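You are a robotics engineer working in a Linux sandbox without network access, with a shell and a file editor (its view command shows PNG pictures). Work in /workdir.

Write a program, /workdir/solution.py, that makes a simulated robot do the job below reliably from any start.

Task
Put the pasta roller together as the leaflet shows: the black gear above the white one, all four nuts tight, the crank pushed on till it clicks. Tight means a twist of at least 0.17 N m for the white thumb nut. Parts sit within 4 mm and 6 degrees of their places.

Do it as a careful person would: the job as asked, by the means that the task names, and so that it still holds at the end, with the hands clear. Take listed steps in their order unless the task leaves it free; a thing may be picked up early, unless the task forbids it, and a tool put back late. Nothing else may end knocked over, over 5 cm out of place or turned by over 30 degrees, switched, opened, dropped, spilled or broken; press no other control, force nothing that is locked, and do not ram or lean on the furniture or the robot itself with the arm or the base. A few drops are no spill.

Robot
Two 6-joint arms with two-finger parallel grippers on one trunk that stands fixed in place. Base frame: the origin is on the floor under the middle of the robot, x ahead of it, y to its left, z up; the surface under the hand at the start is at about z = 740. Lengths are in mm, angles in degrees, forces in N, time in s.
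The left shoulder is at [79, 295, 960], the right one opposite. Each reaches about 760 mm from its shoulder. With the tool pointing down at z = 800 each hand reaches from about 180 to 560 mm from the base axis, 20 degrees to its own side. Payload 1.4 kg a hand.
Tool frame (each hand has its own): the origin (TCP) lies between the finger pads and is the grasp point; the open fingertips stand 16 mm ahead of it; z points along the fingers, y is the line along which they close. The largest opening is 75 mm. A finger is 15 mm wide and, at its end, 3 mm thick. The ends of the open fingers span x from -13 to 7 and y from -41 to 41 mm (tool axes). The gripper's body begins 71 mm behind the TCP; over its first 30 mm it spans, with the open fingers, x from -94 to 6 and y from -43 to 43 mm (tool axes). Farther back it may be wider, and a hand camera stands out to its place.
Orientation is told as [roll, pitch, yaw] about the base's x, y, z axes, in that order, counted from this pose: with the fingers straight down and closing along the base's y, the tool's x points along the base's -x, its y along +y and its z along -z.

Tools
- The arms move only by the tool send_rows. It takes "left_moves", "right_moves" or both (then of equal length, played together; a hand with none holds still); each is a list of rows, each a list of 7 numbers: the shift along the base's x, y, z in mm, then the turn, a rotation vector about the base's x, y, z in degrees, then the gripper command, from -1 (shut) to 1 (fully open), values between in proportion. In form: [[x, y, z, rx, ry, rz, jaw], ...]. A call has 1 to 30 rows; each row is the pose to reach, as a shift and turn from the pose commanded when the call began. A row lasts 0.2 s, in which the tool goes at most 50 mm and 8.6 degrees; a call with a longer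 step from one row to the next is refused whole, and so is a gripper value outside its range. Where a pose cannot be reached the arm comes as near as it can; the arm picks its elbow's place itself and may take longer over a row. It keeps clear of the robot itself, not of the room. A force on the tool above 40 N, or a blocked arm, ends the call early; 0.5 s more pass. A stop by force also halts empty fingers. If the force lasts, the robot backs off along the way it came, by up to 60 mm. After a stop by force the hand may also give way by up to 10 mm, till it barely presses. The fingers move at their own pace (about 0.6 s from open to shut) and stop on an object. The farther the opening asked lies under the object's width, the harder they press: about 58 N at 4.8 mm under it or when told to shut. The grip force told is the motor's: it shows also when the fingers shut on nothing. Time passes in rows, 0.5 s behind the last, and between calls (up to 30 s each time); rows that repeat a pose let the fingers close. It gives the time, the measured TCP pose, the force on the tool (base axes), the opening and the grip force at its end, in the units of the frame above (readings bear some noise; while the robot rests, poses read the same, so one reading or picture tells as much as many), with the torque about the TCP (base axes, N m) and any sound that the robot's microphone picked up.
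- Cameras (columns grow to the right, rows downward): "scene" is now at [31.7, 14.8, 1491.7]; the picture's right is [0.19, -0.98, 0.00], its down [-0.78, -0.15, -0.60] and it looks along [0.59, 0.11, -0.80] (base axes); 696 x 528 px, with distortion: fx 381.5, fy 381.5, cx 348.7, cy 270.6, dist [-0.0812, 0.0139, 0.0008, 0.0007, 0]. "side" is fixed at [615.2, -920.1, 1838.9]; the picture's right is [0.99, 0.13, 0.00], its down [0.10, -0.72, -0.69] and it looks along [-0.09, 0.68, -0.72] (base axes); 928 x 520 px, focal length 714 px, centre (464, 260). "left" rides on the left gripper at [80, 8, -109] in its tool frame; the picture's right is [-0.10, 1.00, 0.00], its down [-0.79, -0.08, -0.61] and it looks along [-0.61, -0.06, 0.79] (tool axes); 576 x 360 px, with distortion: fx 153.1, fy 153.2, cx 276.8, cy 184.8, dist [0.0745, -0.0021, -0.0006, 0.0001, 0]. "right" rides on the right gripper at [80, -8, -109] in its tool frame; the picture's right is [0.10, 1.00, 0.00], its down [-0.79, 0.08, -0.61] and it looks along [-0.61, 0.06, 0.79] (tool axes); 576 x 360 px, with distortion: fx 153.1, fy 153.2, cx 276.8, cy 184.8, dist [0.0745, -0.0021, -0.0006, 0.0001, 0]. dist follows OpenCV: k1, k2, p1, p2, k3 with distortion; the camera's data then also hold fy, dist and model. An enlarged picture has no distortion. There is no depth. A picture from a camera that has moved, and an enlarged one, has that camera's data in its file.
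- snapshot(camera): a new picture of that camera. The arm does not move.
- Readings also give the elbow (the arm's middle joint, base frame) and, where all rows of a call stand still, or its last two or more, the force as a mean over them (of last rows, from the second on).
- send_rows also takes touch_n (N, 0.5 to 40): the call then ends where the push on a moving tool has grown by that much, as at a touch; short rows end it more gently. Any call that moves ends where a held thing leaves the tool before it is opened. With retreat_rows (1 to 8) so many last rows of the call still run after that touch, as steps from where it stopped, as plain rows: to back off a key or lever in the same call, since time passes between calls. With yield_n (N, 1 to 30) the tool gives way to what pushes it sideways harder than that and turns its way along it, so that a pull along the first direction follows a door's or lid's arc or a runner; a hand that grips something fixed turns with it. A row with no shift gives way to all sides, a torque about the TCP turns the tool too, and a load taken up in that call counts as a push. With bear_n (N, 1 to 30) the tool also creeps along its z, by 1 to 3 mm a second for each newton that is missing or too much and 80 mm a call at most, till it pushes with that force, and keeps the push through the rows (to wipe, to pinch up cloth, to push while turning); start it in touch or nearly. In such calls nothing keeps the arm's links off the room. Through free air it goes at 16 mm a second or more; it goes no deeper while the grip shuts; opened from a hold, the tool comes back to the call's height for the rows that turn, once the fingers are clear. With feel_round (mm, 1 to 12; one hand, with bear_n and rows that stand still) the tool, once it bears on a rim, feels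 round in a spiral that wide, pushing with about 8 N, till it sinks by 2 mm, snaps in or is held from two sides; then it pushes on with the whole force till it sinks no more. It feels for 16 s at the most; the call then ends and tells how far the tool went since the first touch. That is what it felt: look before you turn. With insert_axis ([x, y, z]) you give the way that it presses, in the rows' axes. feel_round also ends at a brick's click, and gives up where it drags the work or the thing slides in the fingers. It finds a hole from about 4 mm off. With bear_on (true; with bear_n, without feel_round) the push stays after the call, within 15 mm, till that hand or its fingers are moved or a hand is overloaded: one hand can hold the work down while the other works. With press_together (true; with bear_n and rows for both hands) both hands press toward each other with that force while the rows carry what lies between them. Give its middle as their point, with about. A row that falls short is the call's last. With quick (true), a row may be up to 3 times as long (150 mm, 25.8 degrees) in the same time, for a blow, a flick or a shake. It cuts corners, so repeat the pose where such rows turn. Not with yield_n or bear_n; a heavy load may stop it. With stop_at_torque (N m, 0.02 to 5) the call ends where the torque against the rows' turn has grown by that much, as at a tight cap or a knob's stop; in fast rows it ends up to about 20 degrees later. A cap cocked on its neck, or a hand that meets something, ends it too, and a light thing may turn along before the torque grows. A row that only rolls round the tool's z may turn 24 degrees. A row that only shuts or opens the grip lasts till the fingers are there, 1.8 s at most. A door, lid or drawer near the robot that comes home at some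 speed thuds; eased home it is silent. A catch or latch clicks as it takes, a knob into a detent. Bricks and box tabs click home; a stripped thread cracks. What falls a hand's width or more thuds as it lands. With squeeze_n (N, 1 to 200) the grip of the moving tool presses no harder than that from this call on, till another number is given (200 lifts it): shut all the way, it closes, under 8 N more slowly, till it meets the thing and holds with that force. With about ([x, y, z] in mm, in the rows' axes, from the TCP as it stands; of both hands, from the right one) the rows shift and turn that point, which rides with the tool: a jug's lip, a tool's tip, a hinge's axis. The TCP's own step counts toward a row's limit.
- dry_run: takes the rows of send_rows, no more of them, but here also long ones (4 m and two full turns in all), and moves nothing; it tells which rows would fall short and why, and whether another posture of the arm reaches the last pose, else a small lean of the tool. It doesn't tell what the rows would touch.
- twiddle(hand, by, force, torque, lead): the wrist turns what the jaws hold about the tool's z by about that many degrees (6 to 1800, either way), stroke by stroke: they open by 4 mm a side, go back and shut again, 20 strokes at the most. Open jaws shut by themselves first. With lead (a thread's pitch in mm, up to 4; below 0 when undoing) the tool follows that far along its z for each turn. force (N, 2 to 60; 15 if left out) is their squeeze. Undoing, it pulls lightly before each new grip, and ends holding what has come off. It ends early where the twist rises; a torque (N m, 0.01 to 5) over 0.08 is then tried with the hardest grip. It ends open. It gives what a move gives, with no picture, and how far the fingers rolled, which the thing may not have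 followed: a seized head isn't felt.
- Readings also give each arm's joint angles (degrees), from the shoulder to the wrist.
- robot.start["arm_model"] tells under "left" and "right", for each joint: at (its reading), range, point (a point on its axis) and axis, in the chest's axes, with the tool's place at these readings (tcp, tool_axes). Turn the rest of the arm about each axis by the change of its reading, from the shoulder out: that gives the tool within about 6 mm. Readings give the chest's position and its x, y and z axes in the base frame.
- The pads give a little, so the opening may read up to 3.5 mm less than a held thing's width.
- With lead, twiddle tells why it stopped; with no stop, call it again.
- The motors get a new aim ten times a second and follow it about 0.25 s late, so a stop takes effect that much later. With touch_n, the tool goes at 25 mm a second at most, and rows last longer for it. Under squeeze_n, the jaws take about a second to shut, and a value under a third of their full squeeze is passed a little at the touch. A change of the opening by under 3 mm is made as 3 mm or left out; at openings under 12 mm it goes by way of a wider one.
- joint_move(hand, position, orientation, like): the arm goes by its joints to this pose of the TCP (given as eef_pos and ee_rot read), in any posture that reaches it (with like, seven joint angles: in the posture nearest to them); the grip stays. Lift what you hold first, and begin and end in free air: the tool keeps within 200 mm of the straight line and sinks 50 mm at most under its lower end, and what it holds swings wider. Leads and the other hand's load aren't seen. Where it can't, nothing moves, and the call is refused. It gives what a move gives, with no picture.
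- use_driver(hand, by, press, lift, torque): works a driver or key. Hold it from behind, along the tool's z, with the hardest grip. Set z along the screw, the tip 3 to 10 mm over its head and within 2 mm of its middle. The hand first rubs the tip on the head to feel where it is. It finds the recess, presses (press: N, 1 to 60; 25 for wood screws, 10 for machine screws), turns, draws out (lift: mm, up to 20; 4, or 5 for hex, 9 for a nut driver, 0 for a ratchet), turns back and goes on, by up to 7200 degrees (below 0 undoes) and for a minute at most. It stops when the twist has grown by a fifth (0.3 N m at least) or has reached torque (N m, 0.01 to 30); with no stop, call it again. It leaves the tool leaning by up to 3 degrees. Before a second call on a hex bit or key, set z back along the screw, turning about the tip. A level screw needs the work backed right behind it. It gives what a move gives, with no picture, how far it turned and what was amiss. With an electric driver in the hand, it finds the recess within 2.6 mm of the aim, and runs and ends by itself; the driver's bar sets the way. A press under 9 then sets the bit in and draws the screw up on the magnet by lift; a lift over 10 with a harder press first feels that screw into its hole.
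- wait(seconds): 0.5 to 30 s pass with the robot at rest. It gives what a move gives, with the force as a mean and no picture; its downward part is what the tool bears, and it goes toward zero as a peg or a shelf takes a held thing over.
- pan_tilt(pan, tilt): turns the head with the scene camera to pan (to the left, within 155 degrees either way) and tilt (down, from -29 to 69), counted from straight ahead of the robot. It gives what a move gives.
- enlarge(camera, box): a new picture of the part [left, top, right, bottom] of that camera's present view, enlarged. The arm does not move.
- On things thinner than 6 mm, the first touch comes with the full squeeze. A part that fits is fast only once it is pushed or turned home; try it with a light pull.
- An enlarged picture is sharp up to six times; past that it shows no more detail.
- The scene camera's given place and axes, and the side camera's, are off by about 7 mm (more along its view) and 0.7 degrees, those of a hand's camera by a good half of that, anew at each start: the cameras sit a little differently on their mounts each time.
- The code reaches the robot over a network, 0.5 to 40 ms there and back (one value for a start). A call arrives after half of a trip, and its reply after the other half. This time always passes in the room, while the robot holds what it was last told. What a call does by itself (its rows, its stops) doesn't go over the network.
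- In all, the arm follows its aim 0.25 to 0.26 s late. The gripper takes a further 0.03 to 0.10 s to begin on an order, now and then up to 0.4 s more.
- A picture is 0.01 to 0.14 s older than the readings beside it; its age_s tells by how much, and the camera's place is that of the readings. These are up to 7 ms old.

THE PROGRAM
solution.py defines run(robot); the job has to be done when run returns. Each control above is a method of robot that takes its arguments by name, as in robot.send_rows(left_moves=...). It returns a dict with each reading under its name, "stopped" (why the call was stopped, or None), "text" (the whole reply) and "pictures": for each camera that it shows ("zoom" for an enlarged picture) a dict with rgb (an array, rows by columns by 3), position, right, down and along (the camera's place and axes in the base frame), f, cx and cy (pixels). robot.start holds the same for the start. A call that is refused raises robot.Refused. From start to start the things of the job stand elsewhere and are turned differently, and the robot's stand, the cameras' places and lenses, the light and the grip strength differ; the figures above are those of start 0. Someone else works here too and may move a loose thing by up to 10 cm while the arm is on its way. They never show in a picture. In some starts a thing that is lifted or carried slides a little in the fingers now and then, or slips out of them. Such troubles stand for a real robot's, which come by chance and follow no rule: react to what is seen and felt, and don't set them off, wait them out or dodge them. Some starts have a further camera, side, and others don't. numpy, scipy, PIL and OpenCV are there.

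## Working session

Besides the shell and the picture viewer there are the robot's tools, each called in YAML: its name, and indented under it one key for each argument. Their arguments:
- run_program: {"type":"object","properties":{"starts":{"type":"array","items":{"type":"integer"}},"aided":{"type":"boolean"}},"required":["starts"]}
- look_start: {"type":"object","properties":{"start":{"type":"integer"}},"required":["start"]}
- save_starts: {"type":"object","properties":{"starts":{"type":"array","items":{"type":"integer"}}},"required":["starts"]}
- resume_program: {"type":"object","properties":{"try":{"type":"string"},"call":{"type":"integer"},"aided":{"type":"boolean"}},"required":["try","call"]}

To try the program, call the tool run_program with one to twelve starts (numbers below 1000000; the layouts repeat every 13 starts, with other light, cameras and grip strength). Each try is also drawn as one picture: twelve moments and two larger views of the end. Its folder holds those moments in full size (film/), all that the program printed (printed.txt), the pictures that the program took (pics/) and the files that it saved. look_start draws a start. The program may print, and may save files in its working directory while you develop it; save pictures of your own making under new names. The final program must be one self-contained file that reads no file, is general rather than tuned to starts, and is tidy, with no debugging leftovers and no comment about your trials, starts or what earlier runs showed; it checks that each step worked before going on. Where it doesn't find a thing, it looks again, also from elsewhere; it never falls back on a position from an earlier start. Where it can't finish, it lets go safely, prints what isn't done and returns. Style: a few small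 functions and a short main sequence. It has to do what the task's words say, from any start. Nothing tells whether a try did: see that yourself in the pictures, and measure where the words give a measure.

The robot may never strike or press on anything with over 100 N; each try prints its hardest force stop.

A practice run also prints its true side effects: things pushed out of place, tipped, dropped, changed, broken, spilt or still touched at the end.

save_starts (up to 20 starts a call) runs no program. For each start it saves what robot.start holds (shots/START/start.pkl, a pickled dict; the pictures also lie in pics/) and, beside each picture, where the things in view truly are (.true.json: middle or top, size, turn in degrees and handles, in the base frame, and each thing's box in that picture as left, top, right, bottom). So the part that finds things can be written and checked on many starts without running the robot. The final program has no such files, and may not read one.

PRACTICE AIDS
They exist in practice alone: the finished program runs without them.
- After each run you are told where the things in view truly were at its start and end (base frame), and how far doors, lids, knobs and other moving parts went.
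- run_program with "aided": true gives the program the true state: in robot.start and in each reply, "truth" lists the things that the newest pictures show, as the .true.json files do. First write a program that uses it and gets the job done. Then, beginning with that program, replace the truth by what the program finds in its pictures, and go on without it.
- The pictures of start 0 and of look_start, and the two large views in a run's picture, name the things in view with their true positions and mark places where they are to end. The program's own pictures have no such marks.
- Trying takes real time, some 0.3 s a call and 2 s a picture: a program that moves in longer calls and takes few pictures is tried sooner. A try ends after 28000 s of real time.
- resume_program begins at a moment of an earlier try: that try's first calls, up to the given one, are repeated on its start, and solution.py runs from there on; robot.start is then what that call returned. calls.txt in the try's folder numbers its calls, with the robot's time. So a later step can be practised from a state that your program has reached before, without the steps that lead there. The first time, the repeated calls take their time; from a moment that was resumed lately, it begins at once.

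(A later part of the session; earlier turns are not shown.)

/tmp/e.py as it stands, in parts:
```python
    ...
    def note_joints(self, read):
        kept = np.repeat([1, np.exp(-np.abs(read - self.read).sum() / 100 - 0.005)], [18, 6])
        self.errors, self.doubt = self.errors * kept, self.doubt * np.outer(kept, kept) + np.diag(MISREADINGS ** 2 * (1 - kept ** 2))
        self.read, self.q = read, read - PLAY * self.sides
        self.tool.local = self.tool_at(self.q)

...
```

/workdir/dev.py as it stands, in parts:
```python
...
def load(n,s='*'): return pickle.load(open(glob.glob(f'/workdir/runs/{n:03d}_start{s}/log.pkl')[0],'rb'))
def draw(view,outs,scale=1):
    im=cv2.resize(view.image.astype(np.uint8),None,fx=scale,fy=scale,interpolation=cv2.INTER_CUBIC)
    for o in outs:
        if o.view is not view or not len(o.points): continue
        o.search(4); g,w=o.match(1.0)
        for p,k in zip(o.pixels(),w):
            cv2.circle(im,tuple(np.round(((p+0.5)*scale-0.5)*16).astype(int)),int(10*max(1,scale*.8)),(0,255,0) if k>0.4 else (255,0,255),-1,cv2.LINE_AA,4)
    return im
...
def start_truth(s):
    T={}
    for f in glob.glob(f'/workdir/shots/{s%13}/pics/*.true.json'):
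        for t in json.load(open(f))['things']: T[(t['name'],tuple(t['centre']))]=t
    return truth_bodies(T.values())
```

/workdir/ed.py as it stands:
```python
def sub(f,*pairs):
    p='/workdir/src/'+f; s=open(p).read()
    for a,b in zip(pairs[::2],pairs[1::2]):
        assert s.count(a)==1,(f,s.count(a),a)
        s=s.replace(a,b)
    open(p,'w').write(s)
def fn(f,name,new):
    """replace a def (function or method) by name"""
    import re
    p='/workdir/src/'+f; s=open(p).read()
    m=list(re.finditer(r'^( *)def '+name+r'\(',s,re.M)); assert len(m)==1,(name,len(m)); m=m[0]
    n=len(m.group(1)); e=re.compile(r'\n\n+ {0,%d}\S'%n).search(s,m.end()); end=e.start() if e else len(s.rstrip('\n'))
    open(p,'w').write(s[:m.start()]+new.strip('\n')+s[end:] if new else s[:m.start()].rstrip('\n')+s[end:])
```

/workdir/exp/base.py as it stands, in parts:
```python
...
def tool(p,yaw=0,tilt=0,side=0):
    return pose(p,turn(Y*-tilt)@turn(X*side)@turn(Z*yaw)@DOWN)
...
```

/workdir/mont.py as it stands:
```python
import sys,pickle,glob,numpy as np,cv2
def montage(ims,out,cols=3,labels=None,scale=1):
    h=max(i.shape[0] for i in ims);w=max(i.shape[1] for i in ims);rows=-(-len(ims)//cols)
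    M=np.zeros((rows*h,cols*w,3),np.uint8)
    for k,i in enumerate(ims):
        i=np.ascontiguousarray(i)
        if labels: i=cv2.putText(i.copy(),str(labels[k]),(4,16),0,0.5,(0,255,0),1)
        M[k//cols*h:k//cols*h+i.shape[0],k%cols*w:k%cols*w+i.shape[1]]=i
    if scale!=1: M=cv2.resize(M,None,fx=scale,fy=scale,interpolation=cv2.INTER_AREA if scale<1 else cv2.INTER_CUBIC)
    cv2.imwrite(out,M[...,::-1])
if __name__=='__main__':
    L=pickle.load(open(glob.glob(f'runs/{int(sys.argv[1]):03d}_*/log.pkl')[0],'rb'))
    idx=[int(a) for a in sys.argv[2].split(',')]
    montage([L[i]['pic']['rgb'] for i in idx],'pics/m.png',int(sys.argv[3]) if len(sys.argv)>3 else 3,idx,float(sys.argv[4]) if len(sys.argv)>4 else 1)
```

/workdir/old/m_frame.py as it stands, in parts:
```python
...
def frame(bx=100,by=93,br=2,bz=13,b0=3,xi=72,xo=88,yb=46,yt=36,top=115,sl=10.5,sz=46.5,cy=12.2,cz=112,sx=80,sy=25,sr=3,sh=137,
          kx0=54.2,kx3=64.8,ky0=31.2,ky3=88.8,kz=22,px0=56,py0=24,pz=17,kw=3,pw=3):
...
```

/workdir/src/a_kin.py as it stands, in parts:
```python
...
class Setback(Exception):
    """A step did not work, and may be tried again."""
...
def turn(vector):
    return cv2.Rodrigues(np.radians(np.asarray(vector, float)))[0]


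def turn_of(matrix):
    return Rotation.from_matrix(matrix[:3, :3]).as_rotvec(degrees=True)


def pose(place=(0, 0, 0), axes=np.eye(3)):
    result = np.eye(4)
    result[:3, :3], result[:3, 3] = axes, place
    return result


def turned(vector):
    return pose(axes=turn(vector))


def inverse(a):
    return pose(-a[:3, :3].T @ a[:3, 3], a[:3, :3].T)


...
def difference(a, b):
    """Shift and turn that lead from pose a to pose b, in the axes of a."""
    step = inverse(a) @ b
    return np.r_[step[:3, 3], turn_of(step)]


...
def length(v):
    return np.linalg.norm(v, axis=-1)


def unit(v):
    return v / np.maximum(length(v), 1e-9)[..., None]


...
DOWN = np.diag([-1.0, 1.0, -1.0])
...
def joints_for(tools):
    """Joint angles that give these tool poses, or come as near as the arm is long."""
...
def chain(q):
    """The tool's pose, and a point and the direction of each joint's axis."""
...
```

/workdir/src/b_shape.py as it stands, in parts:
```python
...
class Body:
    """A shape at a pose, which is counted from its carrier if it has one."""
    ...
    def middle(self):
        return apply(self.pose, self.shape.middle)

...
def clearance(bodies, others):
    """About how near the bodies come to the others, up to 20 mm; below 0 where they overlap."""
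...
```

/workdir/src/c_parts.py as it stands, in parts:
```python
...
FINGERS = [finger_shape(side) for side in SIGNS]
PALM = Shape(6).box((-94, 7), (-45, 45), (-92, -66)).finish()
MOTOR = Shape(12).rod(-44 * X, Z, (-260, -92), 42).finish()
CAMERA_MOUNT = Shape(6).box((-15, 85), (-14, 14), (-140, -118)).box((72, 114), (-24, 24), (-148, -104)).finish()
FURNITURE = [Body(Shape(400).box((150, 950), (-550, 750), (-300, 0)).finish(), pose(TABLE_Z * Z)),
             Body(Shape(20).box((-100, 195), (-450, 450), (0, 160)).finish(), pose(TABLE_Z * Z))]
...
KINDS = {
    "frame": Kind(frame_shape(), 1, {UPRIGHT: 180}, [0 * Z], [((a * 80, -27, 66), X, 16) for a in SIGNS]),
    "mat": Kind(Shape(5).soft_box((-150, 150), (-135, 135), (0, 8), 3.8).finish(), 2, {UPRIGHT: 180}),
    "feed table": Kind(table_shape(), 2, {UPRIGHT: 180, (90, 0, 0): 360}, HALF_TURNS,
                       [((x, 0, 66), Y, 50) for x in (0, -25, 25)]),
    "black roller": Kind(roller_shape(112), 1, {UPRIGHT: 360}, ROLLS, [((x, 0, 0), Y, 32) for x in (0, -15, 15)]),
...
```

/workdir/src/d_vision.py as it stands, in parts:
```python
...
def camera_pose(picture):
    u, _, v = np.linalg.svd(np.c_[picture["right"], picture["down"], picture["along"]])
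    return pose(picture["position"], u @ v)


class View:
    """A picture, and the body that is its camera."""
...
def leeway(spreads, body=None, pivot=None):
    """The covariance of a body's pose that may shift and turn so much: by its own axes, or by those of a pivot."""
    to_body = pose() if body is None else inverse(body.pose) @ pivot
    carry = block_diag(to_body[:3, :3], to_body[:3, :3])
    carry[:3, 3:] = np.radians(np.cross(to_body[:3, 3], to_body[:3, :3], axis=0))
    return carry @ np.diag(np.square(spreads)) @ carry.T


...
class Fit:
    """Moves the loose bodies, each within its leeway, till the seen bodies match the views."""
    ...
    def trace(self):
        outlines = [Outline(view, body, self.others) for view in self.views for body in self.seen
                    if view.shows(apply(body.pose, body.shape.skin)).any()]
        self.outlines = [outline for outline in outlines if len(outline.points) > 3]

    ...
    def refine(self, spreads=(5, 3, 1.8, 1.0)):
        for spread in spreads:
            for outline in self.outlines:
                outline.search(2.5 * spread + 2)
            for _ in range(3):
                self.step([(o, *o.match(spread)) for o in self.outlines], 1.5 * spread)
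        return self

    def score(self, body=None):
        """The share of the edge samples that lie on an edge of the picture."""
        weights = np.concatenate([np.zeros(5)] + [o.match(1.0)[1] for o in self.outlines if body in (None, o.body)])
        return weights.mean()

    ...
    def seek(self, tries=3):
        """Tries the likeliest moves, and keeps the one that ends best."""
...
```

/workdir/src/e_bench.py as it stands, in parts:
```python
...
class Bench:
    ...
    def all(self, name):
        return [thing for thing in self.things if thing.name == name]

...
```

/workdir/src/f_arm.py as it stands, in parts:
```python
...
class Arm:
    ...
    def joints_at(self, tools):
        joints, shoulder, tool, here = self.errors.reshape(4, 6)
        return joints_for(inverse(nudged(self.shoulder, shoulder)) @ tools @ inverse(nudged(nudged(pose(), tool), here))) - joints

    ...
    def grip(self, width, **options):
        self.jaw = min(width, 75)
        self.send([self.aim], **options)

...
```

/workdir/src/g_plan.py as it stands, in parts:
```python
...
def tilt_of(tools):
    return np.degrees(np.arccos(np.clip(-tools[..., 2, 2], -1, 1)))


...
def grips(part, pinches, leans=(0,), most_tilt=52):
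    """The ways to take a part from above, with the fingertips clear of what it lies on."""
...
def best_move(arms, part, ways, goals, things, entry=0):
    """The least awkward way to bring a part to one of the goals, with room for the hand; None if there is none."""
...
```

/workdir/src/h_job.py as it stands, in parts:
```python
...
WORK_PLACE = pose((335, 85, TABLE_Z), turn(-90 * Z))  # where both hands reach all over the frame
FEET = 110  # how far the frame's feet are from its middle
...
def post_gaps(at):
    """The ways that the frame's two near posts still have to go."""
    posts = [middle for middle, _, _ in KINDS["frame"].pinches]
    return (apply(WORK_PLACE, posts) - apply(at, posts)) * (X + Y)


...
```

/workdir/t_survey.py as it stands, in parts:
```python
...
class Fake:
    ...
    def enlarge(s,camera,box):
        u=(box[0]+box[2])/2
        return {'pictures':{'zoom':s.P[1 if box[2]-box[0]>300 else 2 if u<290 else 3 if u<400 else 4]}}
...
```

View /workdir/runs/012_start0/film.png

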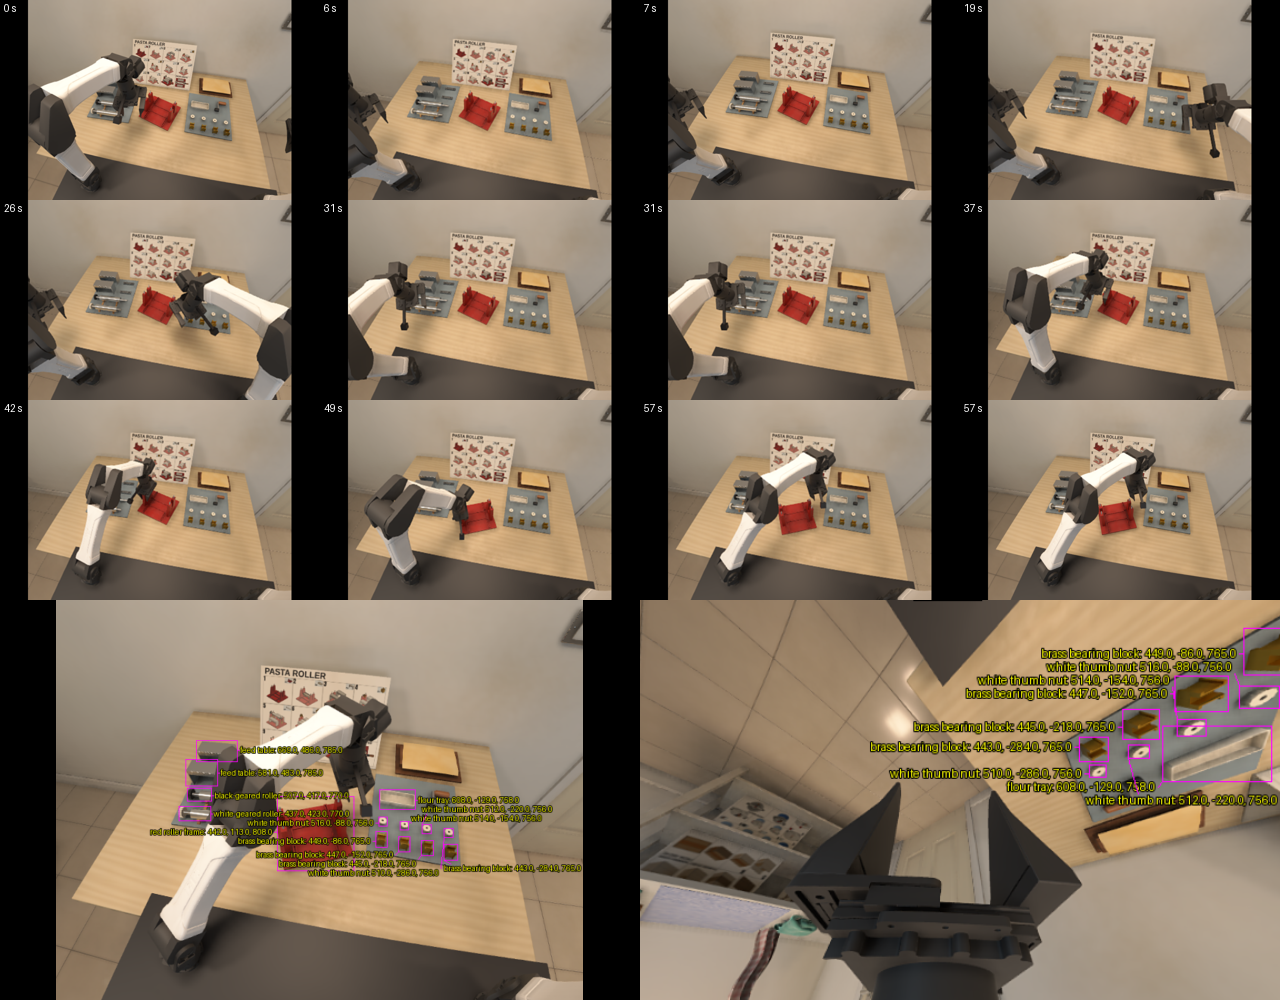

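```bash
cd /workdir && cat > ck.py <<'E'
from dev import *
import dev
_SH = [k.shape for k in KINDS.values()] + FINGERS + [PALM, MOTOR, CAMERA_MOUNT] + [b.shape for b in FURNITURE]
def unp(path, robot=None):
    class U(pickle.Unpickler):
        def persistent_load(s, i): return robot if i == 'robot' else _SH[i] if isinstance(i, int) else getattr(dev,i)
    return U(open(path, 'rb')).load()
def pic(path):
    d=json.load(open(path+'.json')); d['rgb']=cv2.imread(path+'.png')[...,::-1]; return d
E
python - <<'E'
from ck import *
job,c=unp('runs/012_start0/ck1.pkl')
M=pickle.load(open('runs/012_start0/mov.pkl','rb'))
a=job.arms[0]
p=pic('runs/012_start0/pics/044_zoom'); print({k:v for k,v in p.items() if k!='rgb'})
q=M[-1][3]; print(q, M[-1][2][-4:], M[-1][5])
print((a.shoulder@chain(q)[0]@a.mount)[:3,3], joints_for(inverse(a.shoulder)@camera_pose(p)@inverse(a.mount)))
print(a.errors.reshape(4,6))
a.note_joints(q)
fr=job.frame; fr.local=pose((442,113,740),turn(-67*Z))
v=View(p,a.whole.camera); T=a.tool.pose
for s in (10,20,30):
    a.tool.local=T
    f=Fit([v],[fr],{a.tool:leeway([s,s,s,s/5,s/5,s/5])}).seek(8); print(f.score(),difference(T,a.tool.pose))
    f=Fit([v],[fr],{a.tool:leeway([s,s,s,s/5,s/5,s/5])}).refine((20,14,10,7,5,3,2,1)); print(f.score(),difference(T,a.tool.pose))
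E
```

```text
{'position': [365.9, 9.1, 1003.2], 'right': [-0.1743, 0.9845, 0.0174], 'down': [0.7451, 0.1203, 0.6561], 'along': [0.6438, 0.1273, -0.7546], 'f': 264.2, 'cx': 197.6, 'cy': 273.3, 'age_s': 0.032}
[-32.11  61.86  28.88  87.48   2.99  47.72] [[-31.31  55.36  37.49  82.17   4.14  46.47]
 [-31.96  60.22  29.2   86.41   3.32  47.37]
 [-32.21  62.04  26.09  88.     3.02  47.71]
 [-32.21  62.04  26.09  88.     3.02  47.71]] [-32.59  62.93  25.38  88.4    2.62  48.16]
[ 366.67   10.08 1003.35] [-32.27  61.94  28.81  87.52   2.91  47.74]
[[  0.87   1.47  -0.36  -4.17  -0.61   6.31]
 [-22.17  -4.92   7.5   -0.    -1.31   0.08]
 [  0.67  -2.79   0.21  -1.13  -0.48  -0.03]
 [ -0.4   -1.28   1.51  -0.1   -0.37   0.05]]
0.43962934390145364 [-12.77 -14.02 -31.81   5.08  -5.24  -1.43]
0.7527636025298209 [-16.37 -11.95 -23.     5.8   -4.93  -0.18]
0.4223730778951116 [-13.35 -14.04 -31.49   5.04  -5.37  -1.68]
0.7585204620432231 [-16.39 -11.95 -23.03   5.8   -4.93  -0.19]
0.44448870091109516 [ -8.74 -13.   -27.52   5.44  -7.17  -1.61]
0.7577273618269561 [-16.42 -11.9  -23.03   5.81  -4.92  -0.18]
```

```bash
cd /workdir && python - <<'E'
from ck import *
job,c=unp('runs/012_start0/ck1.pkl')
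a=job.arms[0]
print(job.frame.pose[:3,3],turn_of(job.frame.pose))
ims=[]
for n in ('041','044'):
    p=pic('runs/012_start0/pics/%s_zoom'%n)
    q=joints_for(inverse(a.shoulder)@camera_pose(p)@inverse(a.mount)); a.note_joints(q); print(q)
    fr=job.frame; fr.local=pose((442,113,740),turn(-67*Z))
    v=View(p,a.whole.camera); T=a.tool.pose
    f=Fit([v],job.things,{a.tool:leeway([10,10,10,2,2,2])}); ims.append(draw(v,f.outlines))
    f=Fit([v],[fr],{a.tool:leeway([10,10,10,2,2,2])}).refine((20,14,10,7,5,3,2,1)); f.trace(); f.refine(); print(f.score(),difference(T,a.tool.pose))
    f=Fit([v],job.things,{a.tool:leeway([10,10,10,2,2,2])}); ims.append(draw(v,f.outlines))
montage(ims,'pics/m.png',2)
E
```

```text
[518.26 102.79 739.98] [   0.      0.01 -108.1 ]
[-25.17   8.86 118.48  39.86  12.1   37.81]
0.8179200967434334 [-3.93  7.98  3.29  0.73 -1.16 -0.27]
[-32.27  61.94  28.81  87.52   2.91  47.74]
0.34794221566621064 [  9.83 -16.33 -29.69   4.1    8.54  -1.33]
```

View /workdir/pics/m.png

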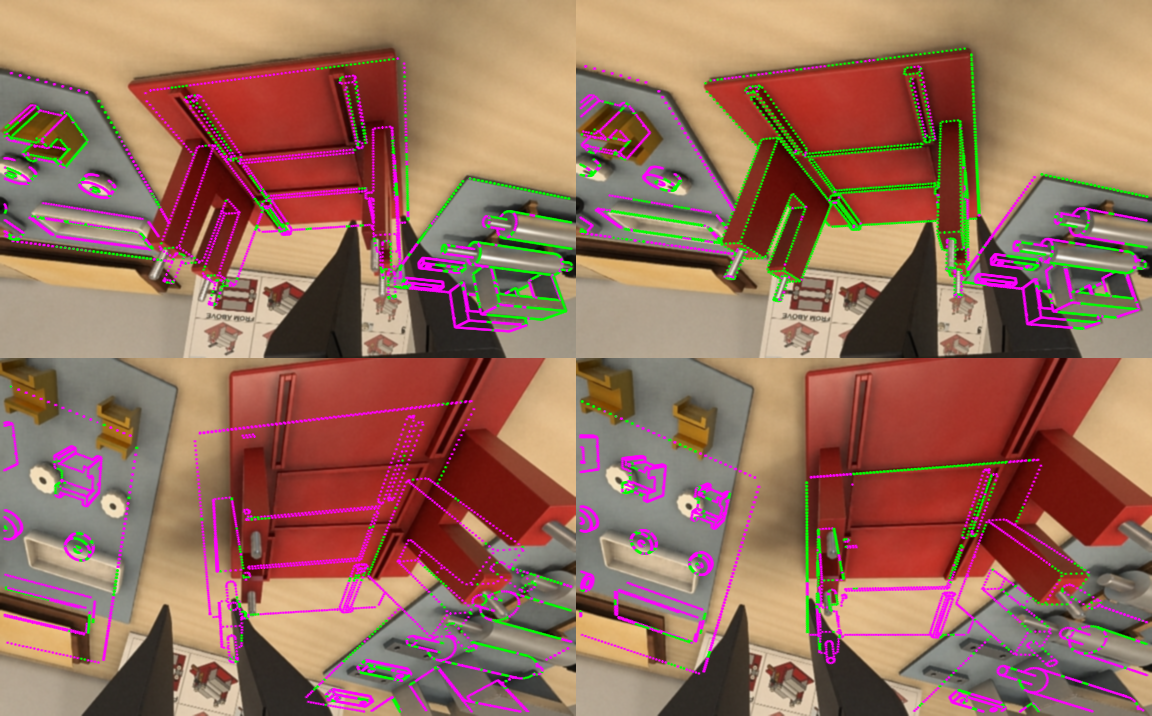

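```bash
cd /workdir && cat src/a_kin.py > solution.py && cat >> solution.py <<'E'

import pickle
def run(robot):
    L=[]
    def rd(r): return pose(r['left_eef_pos'], Rotation.from_euler('xyz',r['left_ee_rot'],degrees=True).as_matrix()@DOWN)
    def shot(r):
        print(r['left_joint angles'] if 'left_joint angles' in r else r['text'], r['left_contact_force'])
        e=robot.enlarge(camera='left',box=[130,20,470,232]); L.append((r['text'],e['pictures']['zoom']))
    shot(robot.wait(seconds=0.5))
    for d in ([-8,0,-4],[-8,0,-4],[-16,0,-4],[-30,0,0]):
        shot(robot.send_rows(left_moves=[[*d,0,0,0,0]]*2))
    pickle.dump(L,open('log.pkl','wb'))
E
```

```text
(no output)
```

resume_program:
  try: "012_start0"
  call: 36

```text
start 0: the program ran to its end; ended at 62 s after 10 calls; force stops 0; side effects: none; picture: runs/013_start0/film.png
truly, at the start (base frame, mm): red roller frame middle [521.0, 111.0, 808.0], turned -108.0 degrees; white-geared roller middle [437.0, 423.0, 770.0], turned 2.0 degrees; feed table middle [581.0, 483.0, 785.0], turned -88.0 degrees; bridge plate middle [586.0, 348.0, 753.0], turned 2.0 degrees; black-geared roller middle [507.0, 417.0, 770.0], turned 2.0 degrees; feed table middle [669.0, 486.0, 785.0], turned -88.0 degrees; bridge plate middle [666.0, 351.0, 753.0], turned 2.0 degrees; brass bearing block middle [449.0, -86.0, 765.0], turned -92.0 degrees; brass bearing block middle [447.0, -152.0, 765.0], turned -92.0 degrees; brass bearing block middle [445.0, -218.0, 765.0], turned -92.0 degrees; brass bearing block middle [443.0, -284.0, 765.0], turned -92.0 degrees; flour tray middle [608.0, -129.0, 758.0], turned -92.0 degrees; white thumb nut middle [516.0, -88.0, 756.0], turned 88.0 degrees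; white thumb nut middle [514.0, -154.0, 756.0], turned 88.0 degrees; white thumb nut middle [512.0, -220.0, 756.0], turned 88.0 degrees; white thumb nut middle [510.0, -286.0, 756.0], turned 88.0 degrees
truly, at the end (base frame, mm): red roller frame middle [442.0, 113.0, 808.0], turned -67.0 degrees; white-geared roller middle [437.0, 423.0, 770.0], turned 2.0 degrees; feed table middle [581.0, 483.0, 785.0], turned -88.0 degrees; bridge plate middle [586.0, 348.0, 753.0], turned 2.0 degrees; black-geared roller middle [507.0, 417.0, 770.0], turned 2.0 degrees; feed table middle [669.0, 486.0, 785.0], turned -88.0 degrees; bridge plate middle [666.0, 351.0, 753.0], turned 2.0 degrees; brass bearing block middle [449.0, -86.0, 765.0], turned -92.0 degrees; brass bearing block middle [447.0, -152.0, 765.0], turned -92.0 degrees; brass bearing block middle [445.0, -218.0, 765.0], turned -92.0 degrees; brass bearing block middle [443.0, -284.0, 765.0], turned -92.0 degrees; flour tray middle [608.0, -129.0, 758.0], turned -92.0 degrees; white thumb nut middle [516.0, -88.0, 756.0], turned 88.0 degrees; white thumb nut middle [514.0, -154.0, 756.0], turned 88.0 degrees; white thumb nut middle [512.0, -220.0, 756.0], turned 88.0 degrees; white thumb nut middle [510.0, -286.0, 756.0], turned 88.0 degrees
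[32.2, 61.8, 0.0, 29.1, 86.6, 92.9, 47.7] [7.7, -3.2, 1.7]
[32.8, 56.1, 0.0, 40.3, 80.1, 92.9, 48.2] [-5.5, 3.4, -2.2]
[33.2, 54.3, 0.0, 46.8, 77.5, 92.9, 48.6] [-2.0, 1.3, -2.4]
[34.2, 49.5, 0.0, 55.2, 73.0, 92.9, 49.6] [2.1, -1.0, -0.6]
[36.2, 42.3, 0.0, 67.1, 68.0, 92.9, 51.6] [5.4, -3.1, 0.5]
```

```bash
cd /workdir && python - <<'E'
from ck import *
job,c=unp('runs/012_start0/ck1.pkl')
a=job.arms[0]
ims=[]
L=load(13)
print(L[0][0])
for t,p in [(0,pic('runs/012_start0/pics/044_zoom'))]+L:
    q=joints_for(inverse(a.shoulder)@camera_pose(p)@inverse(a.mount)); a.note_joints(q); print(q)
    fr=job.frame; fr.local=pose((438,105,740),turn(-67*Z))
    v=View(p,a.whole.camera); T=a.tool.pose
    f=Fit([v],job.things,{a.tool:leeway([10,10,10,2,2,2])}); ims.append(draw(v,f.outlines))
    f=Fit([v],[fr],{a.tool:leeway([10,10,10,2,2,2])}).seek(8).refine((20,14,10,7,5,3,2,1)); f.trace(); f.refine(); print(f.score(),difference(T,a.tool.pose), (a.tool.pose-T)[:3,3])
montage(ims,'pics/m.png',3,None,0.7)
E
```

```text
time_s: 58.3
left_eef_pos: [452.6, 23.8, 898.3]
left_ee_rot: [0.1, -3.8, 15.5]
left_contact_force: [7.7, -3.2, 1.7]
left_mean force: [6.41, -3.52, 1.36]
left_moment: [0.05, 0.04, -0.07]
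left_grip_width: 33.6
left_finger_force: 0.0
left_joint angles: [32.2, 61.8, 0.0, 29.1, 86.6, 92.9, 47.7]
left_elbow: [273.9, 164.8, 1085.0]
right_eef_pos: [212.3, -453.3, 1011.3]
right_ee_rot: [-0.4, 0.2, -45.4]
right_contact_force: [1.2, -0.9, -0.5]
right_mean force: [1.66, -1.05, 0.62]
right_moment: [-0.02, -0.05, -0.05]
right_grip_width: 75.0
right_finger_force: 0.0
right_joint angles: [-44.9, -2.1, 0.0, 99.5, 82.7, 90.4, 0.5]
right_elbow: [67.0, -306.9, 1223.9]
chest position: [0.1, 0.1, 960.1]
chest axes: [[1.0, 0.0, 0.0], [0.0, 1.0, 0.0], [0.0, 0.0, 1.0]]
head pan, tilt: [10.0, 55.0]
[-32.27  61.94  28.81  87.52   2.91  47.74]
0.8593039857495482 [-11.91 -16.79 -23.81   5.76  -5.04  -0.58] [ 14.66 -11.11  25.54]
[-32.25  61.94  28.83  86.76   2.9   47.7 ]
0.8569777969947907 [ 3.42  1.74  1.73  1.05 -1.84 -0.14] [-3.58  0.28 -2.2 ]
[-32.79  56.27  40.09  80.36   2.89  48.23]
0.8539359069228402 [11.03 12.05 13.7  -1.39 -0.22  0.08] [-12.84   6.74 -15.63]
[-33.19  54.35  46.62  77.58   2.87  48.59]
0.8538339807783056 [ 3.33  2.2   4.2   0.4  -1.47 -0.07] [-3.43  0.78 -4.6 ]
[-34.19  49.68  54.95  73.11   2.87  49.6 ]
0.828782163040401 [ 2.66  1.32  3.86  0.48 -1.49 -0.11] [-2.47  0.19 -4.2 ]
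[-36.26  42.34  67.07  67.95   2.85  51.6 ]
0.8294344645608576 [ 2.17  0.88  3.67  0.62 -1.46 -0.13] [-1.85 -0.05 -3.93]
```

View /workdir/pics/m.png

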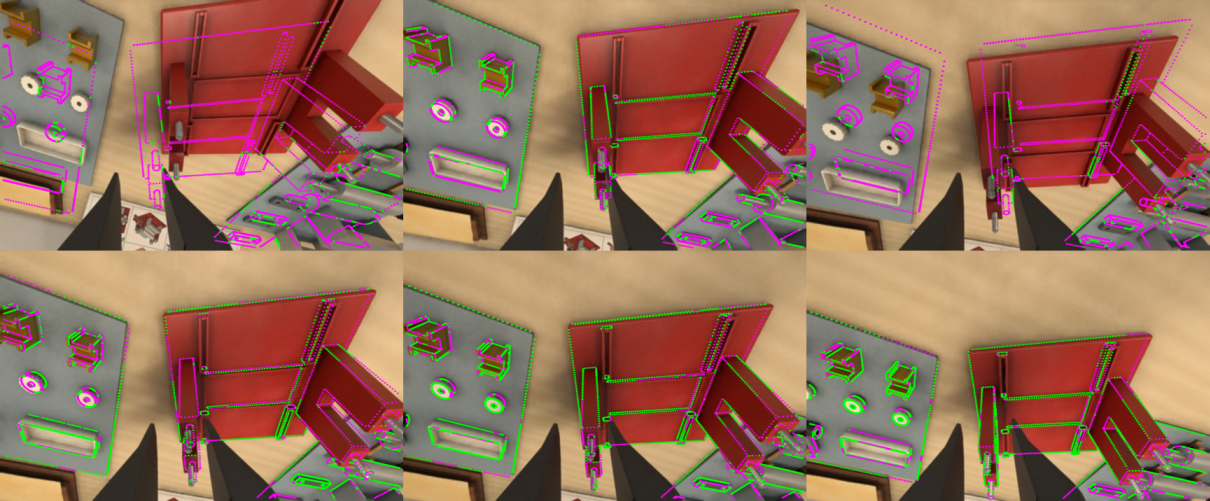

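```bash
cd /workdir && cat t_plan.py; echo ------; cat t_survey.py; ls shots shots/0; nproc
```

```text
from dev import *
class FA(Arm):
    def __init__(s,name,side): s.name=name; s.shoulder=pose((60,300*side,960)); s.errors=np.zeros(24)
arms=[FA('left',1),FA('right',-1)]
def show(m): return m and (m.arm.name,m.grip.width,m.grip.tool[:3,3].round(),m.grip.tool[:3,2],m.arm.joints_at(m.part.pose@m.grip.tool).round(),m.goal[:3,3].round(),m.arm.joints_at(m.goal@m.grip.tool).round())
for n in map(int,sys.argv[1:]):
    T=start_truth(n); F=[t for t in T if t.name=='frame'][0]; F.local=WORK_PLACE; print('start',n)
    for seat in SEATS+[Seat('nut',(x,y,125),12) for x in (-80,80) for y in (25,-25)]:
        goals=[F.pose@pose(seat.place)@turned(tw) for tw in KINDS[seat.name].twins]; t=time.time()
        p=min((x for x in T if x.name==seat.name and not x.carrier),key=lambda x:x.middle[0])
        for k in range(3):
            if m:=direct_move(arms,p,goals,T,seat.entry): print(' ',seat.name,*show(m),'%.1fs'%(time.time()-t)); p.local=m.goal; p.put_on(F); break
            if m:=handier_move(arms,p,goals,T,seat.entry): print('   stage',*show(m)); p.local=m.goal
            else:
                a=arms[int(p.middle[1]<0)]; tool,o=rake_pose(a,p); print('   rake',tilt_of(tool)); p.local=pose(-o*(length((p.middle-a.shoulder[:3,3])[:2])-505))@p.local
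------
from dev import *
class Fake:
    def __init__(s,n): s.P=[e['pic'] for e in load(8,n) if e['kind']=='pic']
    def pan_tilt(s,**k): pass
    def snapshot(s,camera): return {'pictures':{'scene':s.P[0]}}
    def enlarge(s,camera,box):
        u=(box[0]+box[2])/2
        return {'pictures':{'zoom':s.P[1 if box[2]-box[0]>300 else 2 if u<290 else 3 if u<400 else 4]}}
ims=[]
old=Bench.candidate; S={}
def cand(self,view,name,at):
    r=old(self,view,name,at); S.setdefault(name,[]).append(r); return r
Bench.candidate=cand
for n in map(int,sys.argv[1:]):
    S.clear(); t=time.time(); b=Bench(Fake(n)); c0=b.whole.camera.local; b.survey(); T=start_truth(n)
    print(n,'%.0fs'%(time.time()-t),b.missing(),difference(c0,b.whole.camera.local))
    for k,c in S.items():
        F=b.all(k); bad=[s for s,x in c if all(length(x.middle-f.middle)>25 or ('roller' in k and x.pose[1,0]>0) for f in F)]
        print('  ',k,np.array([s for s,x in c if x in F]),'false %.2f'%max(bad,default=0),*[min((f.middle-t.middle for t in T if t.name==k),key=length).round(1) for f in F if k not in('mat','crank')])
shots:
0
1
10
11
12
2
3
4
5
6
7
8
9

shots/0:
pics
start.pkl
2
```

```bash
cd /workdir && python - <<'E'
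from ed import *
fn('h_job.py','towed','''
def towed(frame, post, mats):
    """The poses that the frame takes by itself while one post is drawn, till it is there or something is in the way."""
    way = [frame.pose]
    while len(way) < 80:
        at, gaps = way[-1], post_gaps(way[-1])
        pull, lever = gaps[post] - 0.3 * gaps[1 - post], at[:3, :3] @ KINDS["frame"].pinches[post][0]
        spin = np.degrees(np.cross(lever, 3 * unit(pull))[2] / FEET ** 2)
        after = Body(frame.shape, pose(at[:3, 3] + 3 * unit(pull), turn(spin * Z) @ at[:3, :3]))
        if length(pull) < 3 or turn_of(at @ inverse(WORK_PLACE))[2] * np.sign(spin) > 30 \\
                or clearance([after], mats) < min(clearance([frame], mats) - 1, 3):
            break
        way.append(after.pose)
    return way[1:]


def next_tow(arms, frame, things):
    """The move by one post that brings the frame nearest to the work place, and the frame's way."""
    mats = [thing for thing in things if thing.name == "mat"]
    ways = [towed(frame, post, mats) for post in (0, 1)]
    tows = [(post, way[:count]) for post, way in enumerate(ways) for count in range(len(way), 2, -8)]
    for post, way in sorted(tows, key=lambda tow: np.square(post_gaps(tow[1][-1])).sum()):
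        if move := best_move(arms, frame, grips(frame, [KINDS["frame"].pinches[post]]), way[-1:], things, -20):
            return move, way
    raise Setback("no way to draw the frame nearer")
''')
E
cat > lay.py <<'E'
from ck import *
class FA(Arm):
    def __init__(s,name,side): s.name=name; s.side=side; s.shoulder=pose((60,300*side,960)); s.errors=np.zeros(24)
def _mats():
    job,_=unp('/workdir/runs/012_start0/ck1.pkl'); out=[]
    for m in job.bench.all('mat'):
        ref=job.bench.all('white roller' if m.middle[1]>0 else 'tray')[0]
        P=ref.pose
        if ref.name=='tray' and P[1,0]>0: P=P@turned(180*Z)
        out.append((ref.name,'mat',inverse(P)@m.pose))
        if ref.name=='tray': out.append(('tray','crank',inverse(P)@job.bench.all('crank')[0].pose))
    return out
_M=_mats()
def layout(n):
    T=start_truth(n)
    for ref,name,loc in _M: T.append(Body(KINDS[name].shape,[t for t in T if t.name==ref][0].pose@loc,name=name))
    return T
def show(m): return m and (m.arm.name,m.grip.width,m.grip.tool[:3,3].round(),m.grip.tool[:3,2],m.arm.joints_at(m.part.pose@m.grip.tool).round(),m.goal[:3,3].round(),m.arm.joints_at(m.goal@m.grip.tool).round())
E
cat > t_tow.py <<'E'
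from lay import *
rng=np.random.default_rng(int(sys.argv[1]))
for n in range(13):
    arms=[FA('left',1),FA('right',-1)]
    for a in arms: a.errors[:6]=rng.normal(0,[1,1.5,1.5,3,3,4]); a.errors[6:9]=rng.normal(0,12,3)
    T=layout(n); F=[t for t in T if t.name=='frame'][0]; o=[]; t=time.time()
    o.append('%d %d %d:'%(*F.middle[:2],turn_of(F.pose)[2]))
    for k in range(10):
        if length(post_gaps(F.pose)).max()<15: break
        try: m,way=next_tow(arms,F,T)
        except Setback: o.append('FAIL'); break
        F.local=way[int(len(way)*0.9)]; o.append('%s%s t%d>%d,%d,%d'%(m.arm.name[0],'LR'[int(m.grip.tool[0,3]>0)],tilt_of(m.grip.tool),*F.middle[:2],turn_of(F.pose)[2]))
    print(n,*o,'%.0fs'%(time.time()-t))
E
python t_tow.py 0
```

```text
0 521 111 -107: lL t6>407,102,-66 lR t0>346,90,-90 0s
1 535 151 -74: lR t18>410,94,-108 lL t0>354,87,-86 rR t0>339,85,-91 0s
2 535 105 -68: lR t24>428,90,-106 lL t0>365,88,-81 rR t0>338,85,-91 0s
3 562 82 -89: lL t11>532,82,-79 lR t24>475,83,-100 lL t0>389,93,-71 lR t0>342,88,-90 0s
4 512 124 -112: lL t6>403,103,-69 lR t0>344,90,-91 0s
5 538 92 -77: lR t24>431,79,-112 lL t0>359,83,-84 rR t0>341,84,-91 0s
6 544 92 -102: lL t6>414,106,-62 lR t0>341,90,-90 0s
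7 556 130 -86: lR t24>428,80,-116 lL t0>353,83,-87 rR t0>341,84,-91 0s
8 501 121 -122: lL t6>389,98,-78 lR t0>346,86,-93 lL t0>337,85,-89 0s
9 529 146 -109: lL t6>416,113,-63 lR t0>345,92,-90 0s
10 567 153 -94: lR t24>461,102,-116 lL t0>375,91,-81 rR t0>346,87,-92 0s
11 519 156 -89: lR t6>410,87,-111 lL t0>350,85,-87 rR t0>341,85,-91 0s
12 542 126 -124: lL t11>406,102,-70 lR t0>347,89,-92 lL t0>339,86,-88 0s
```

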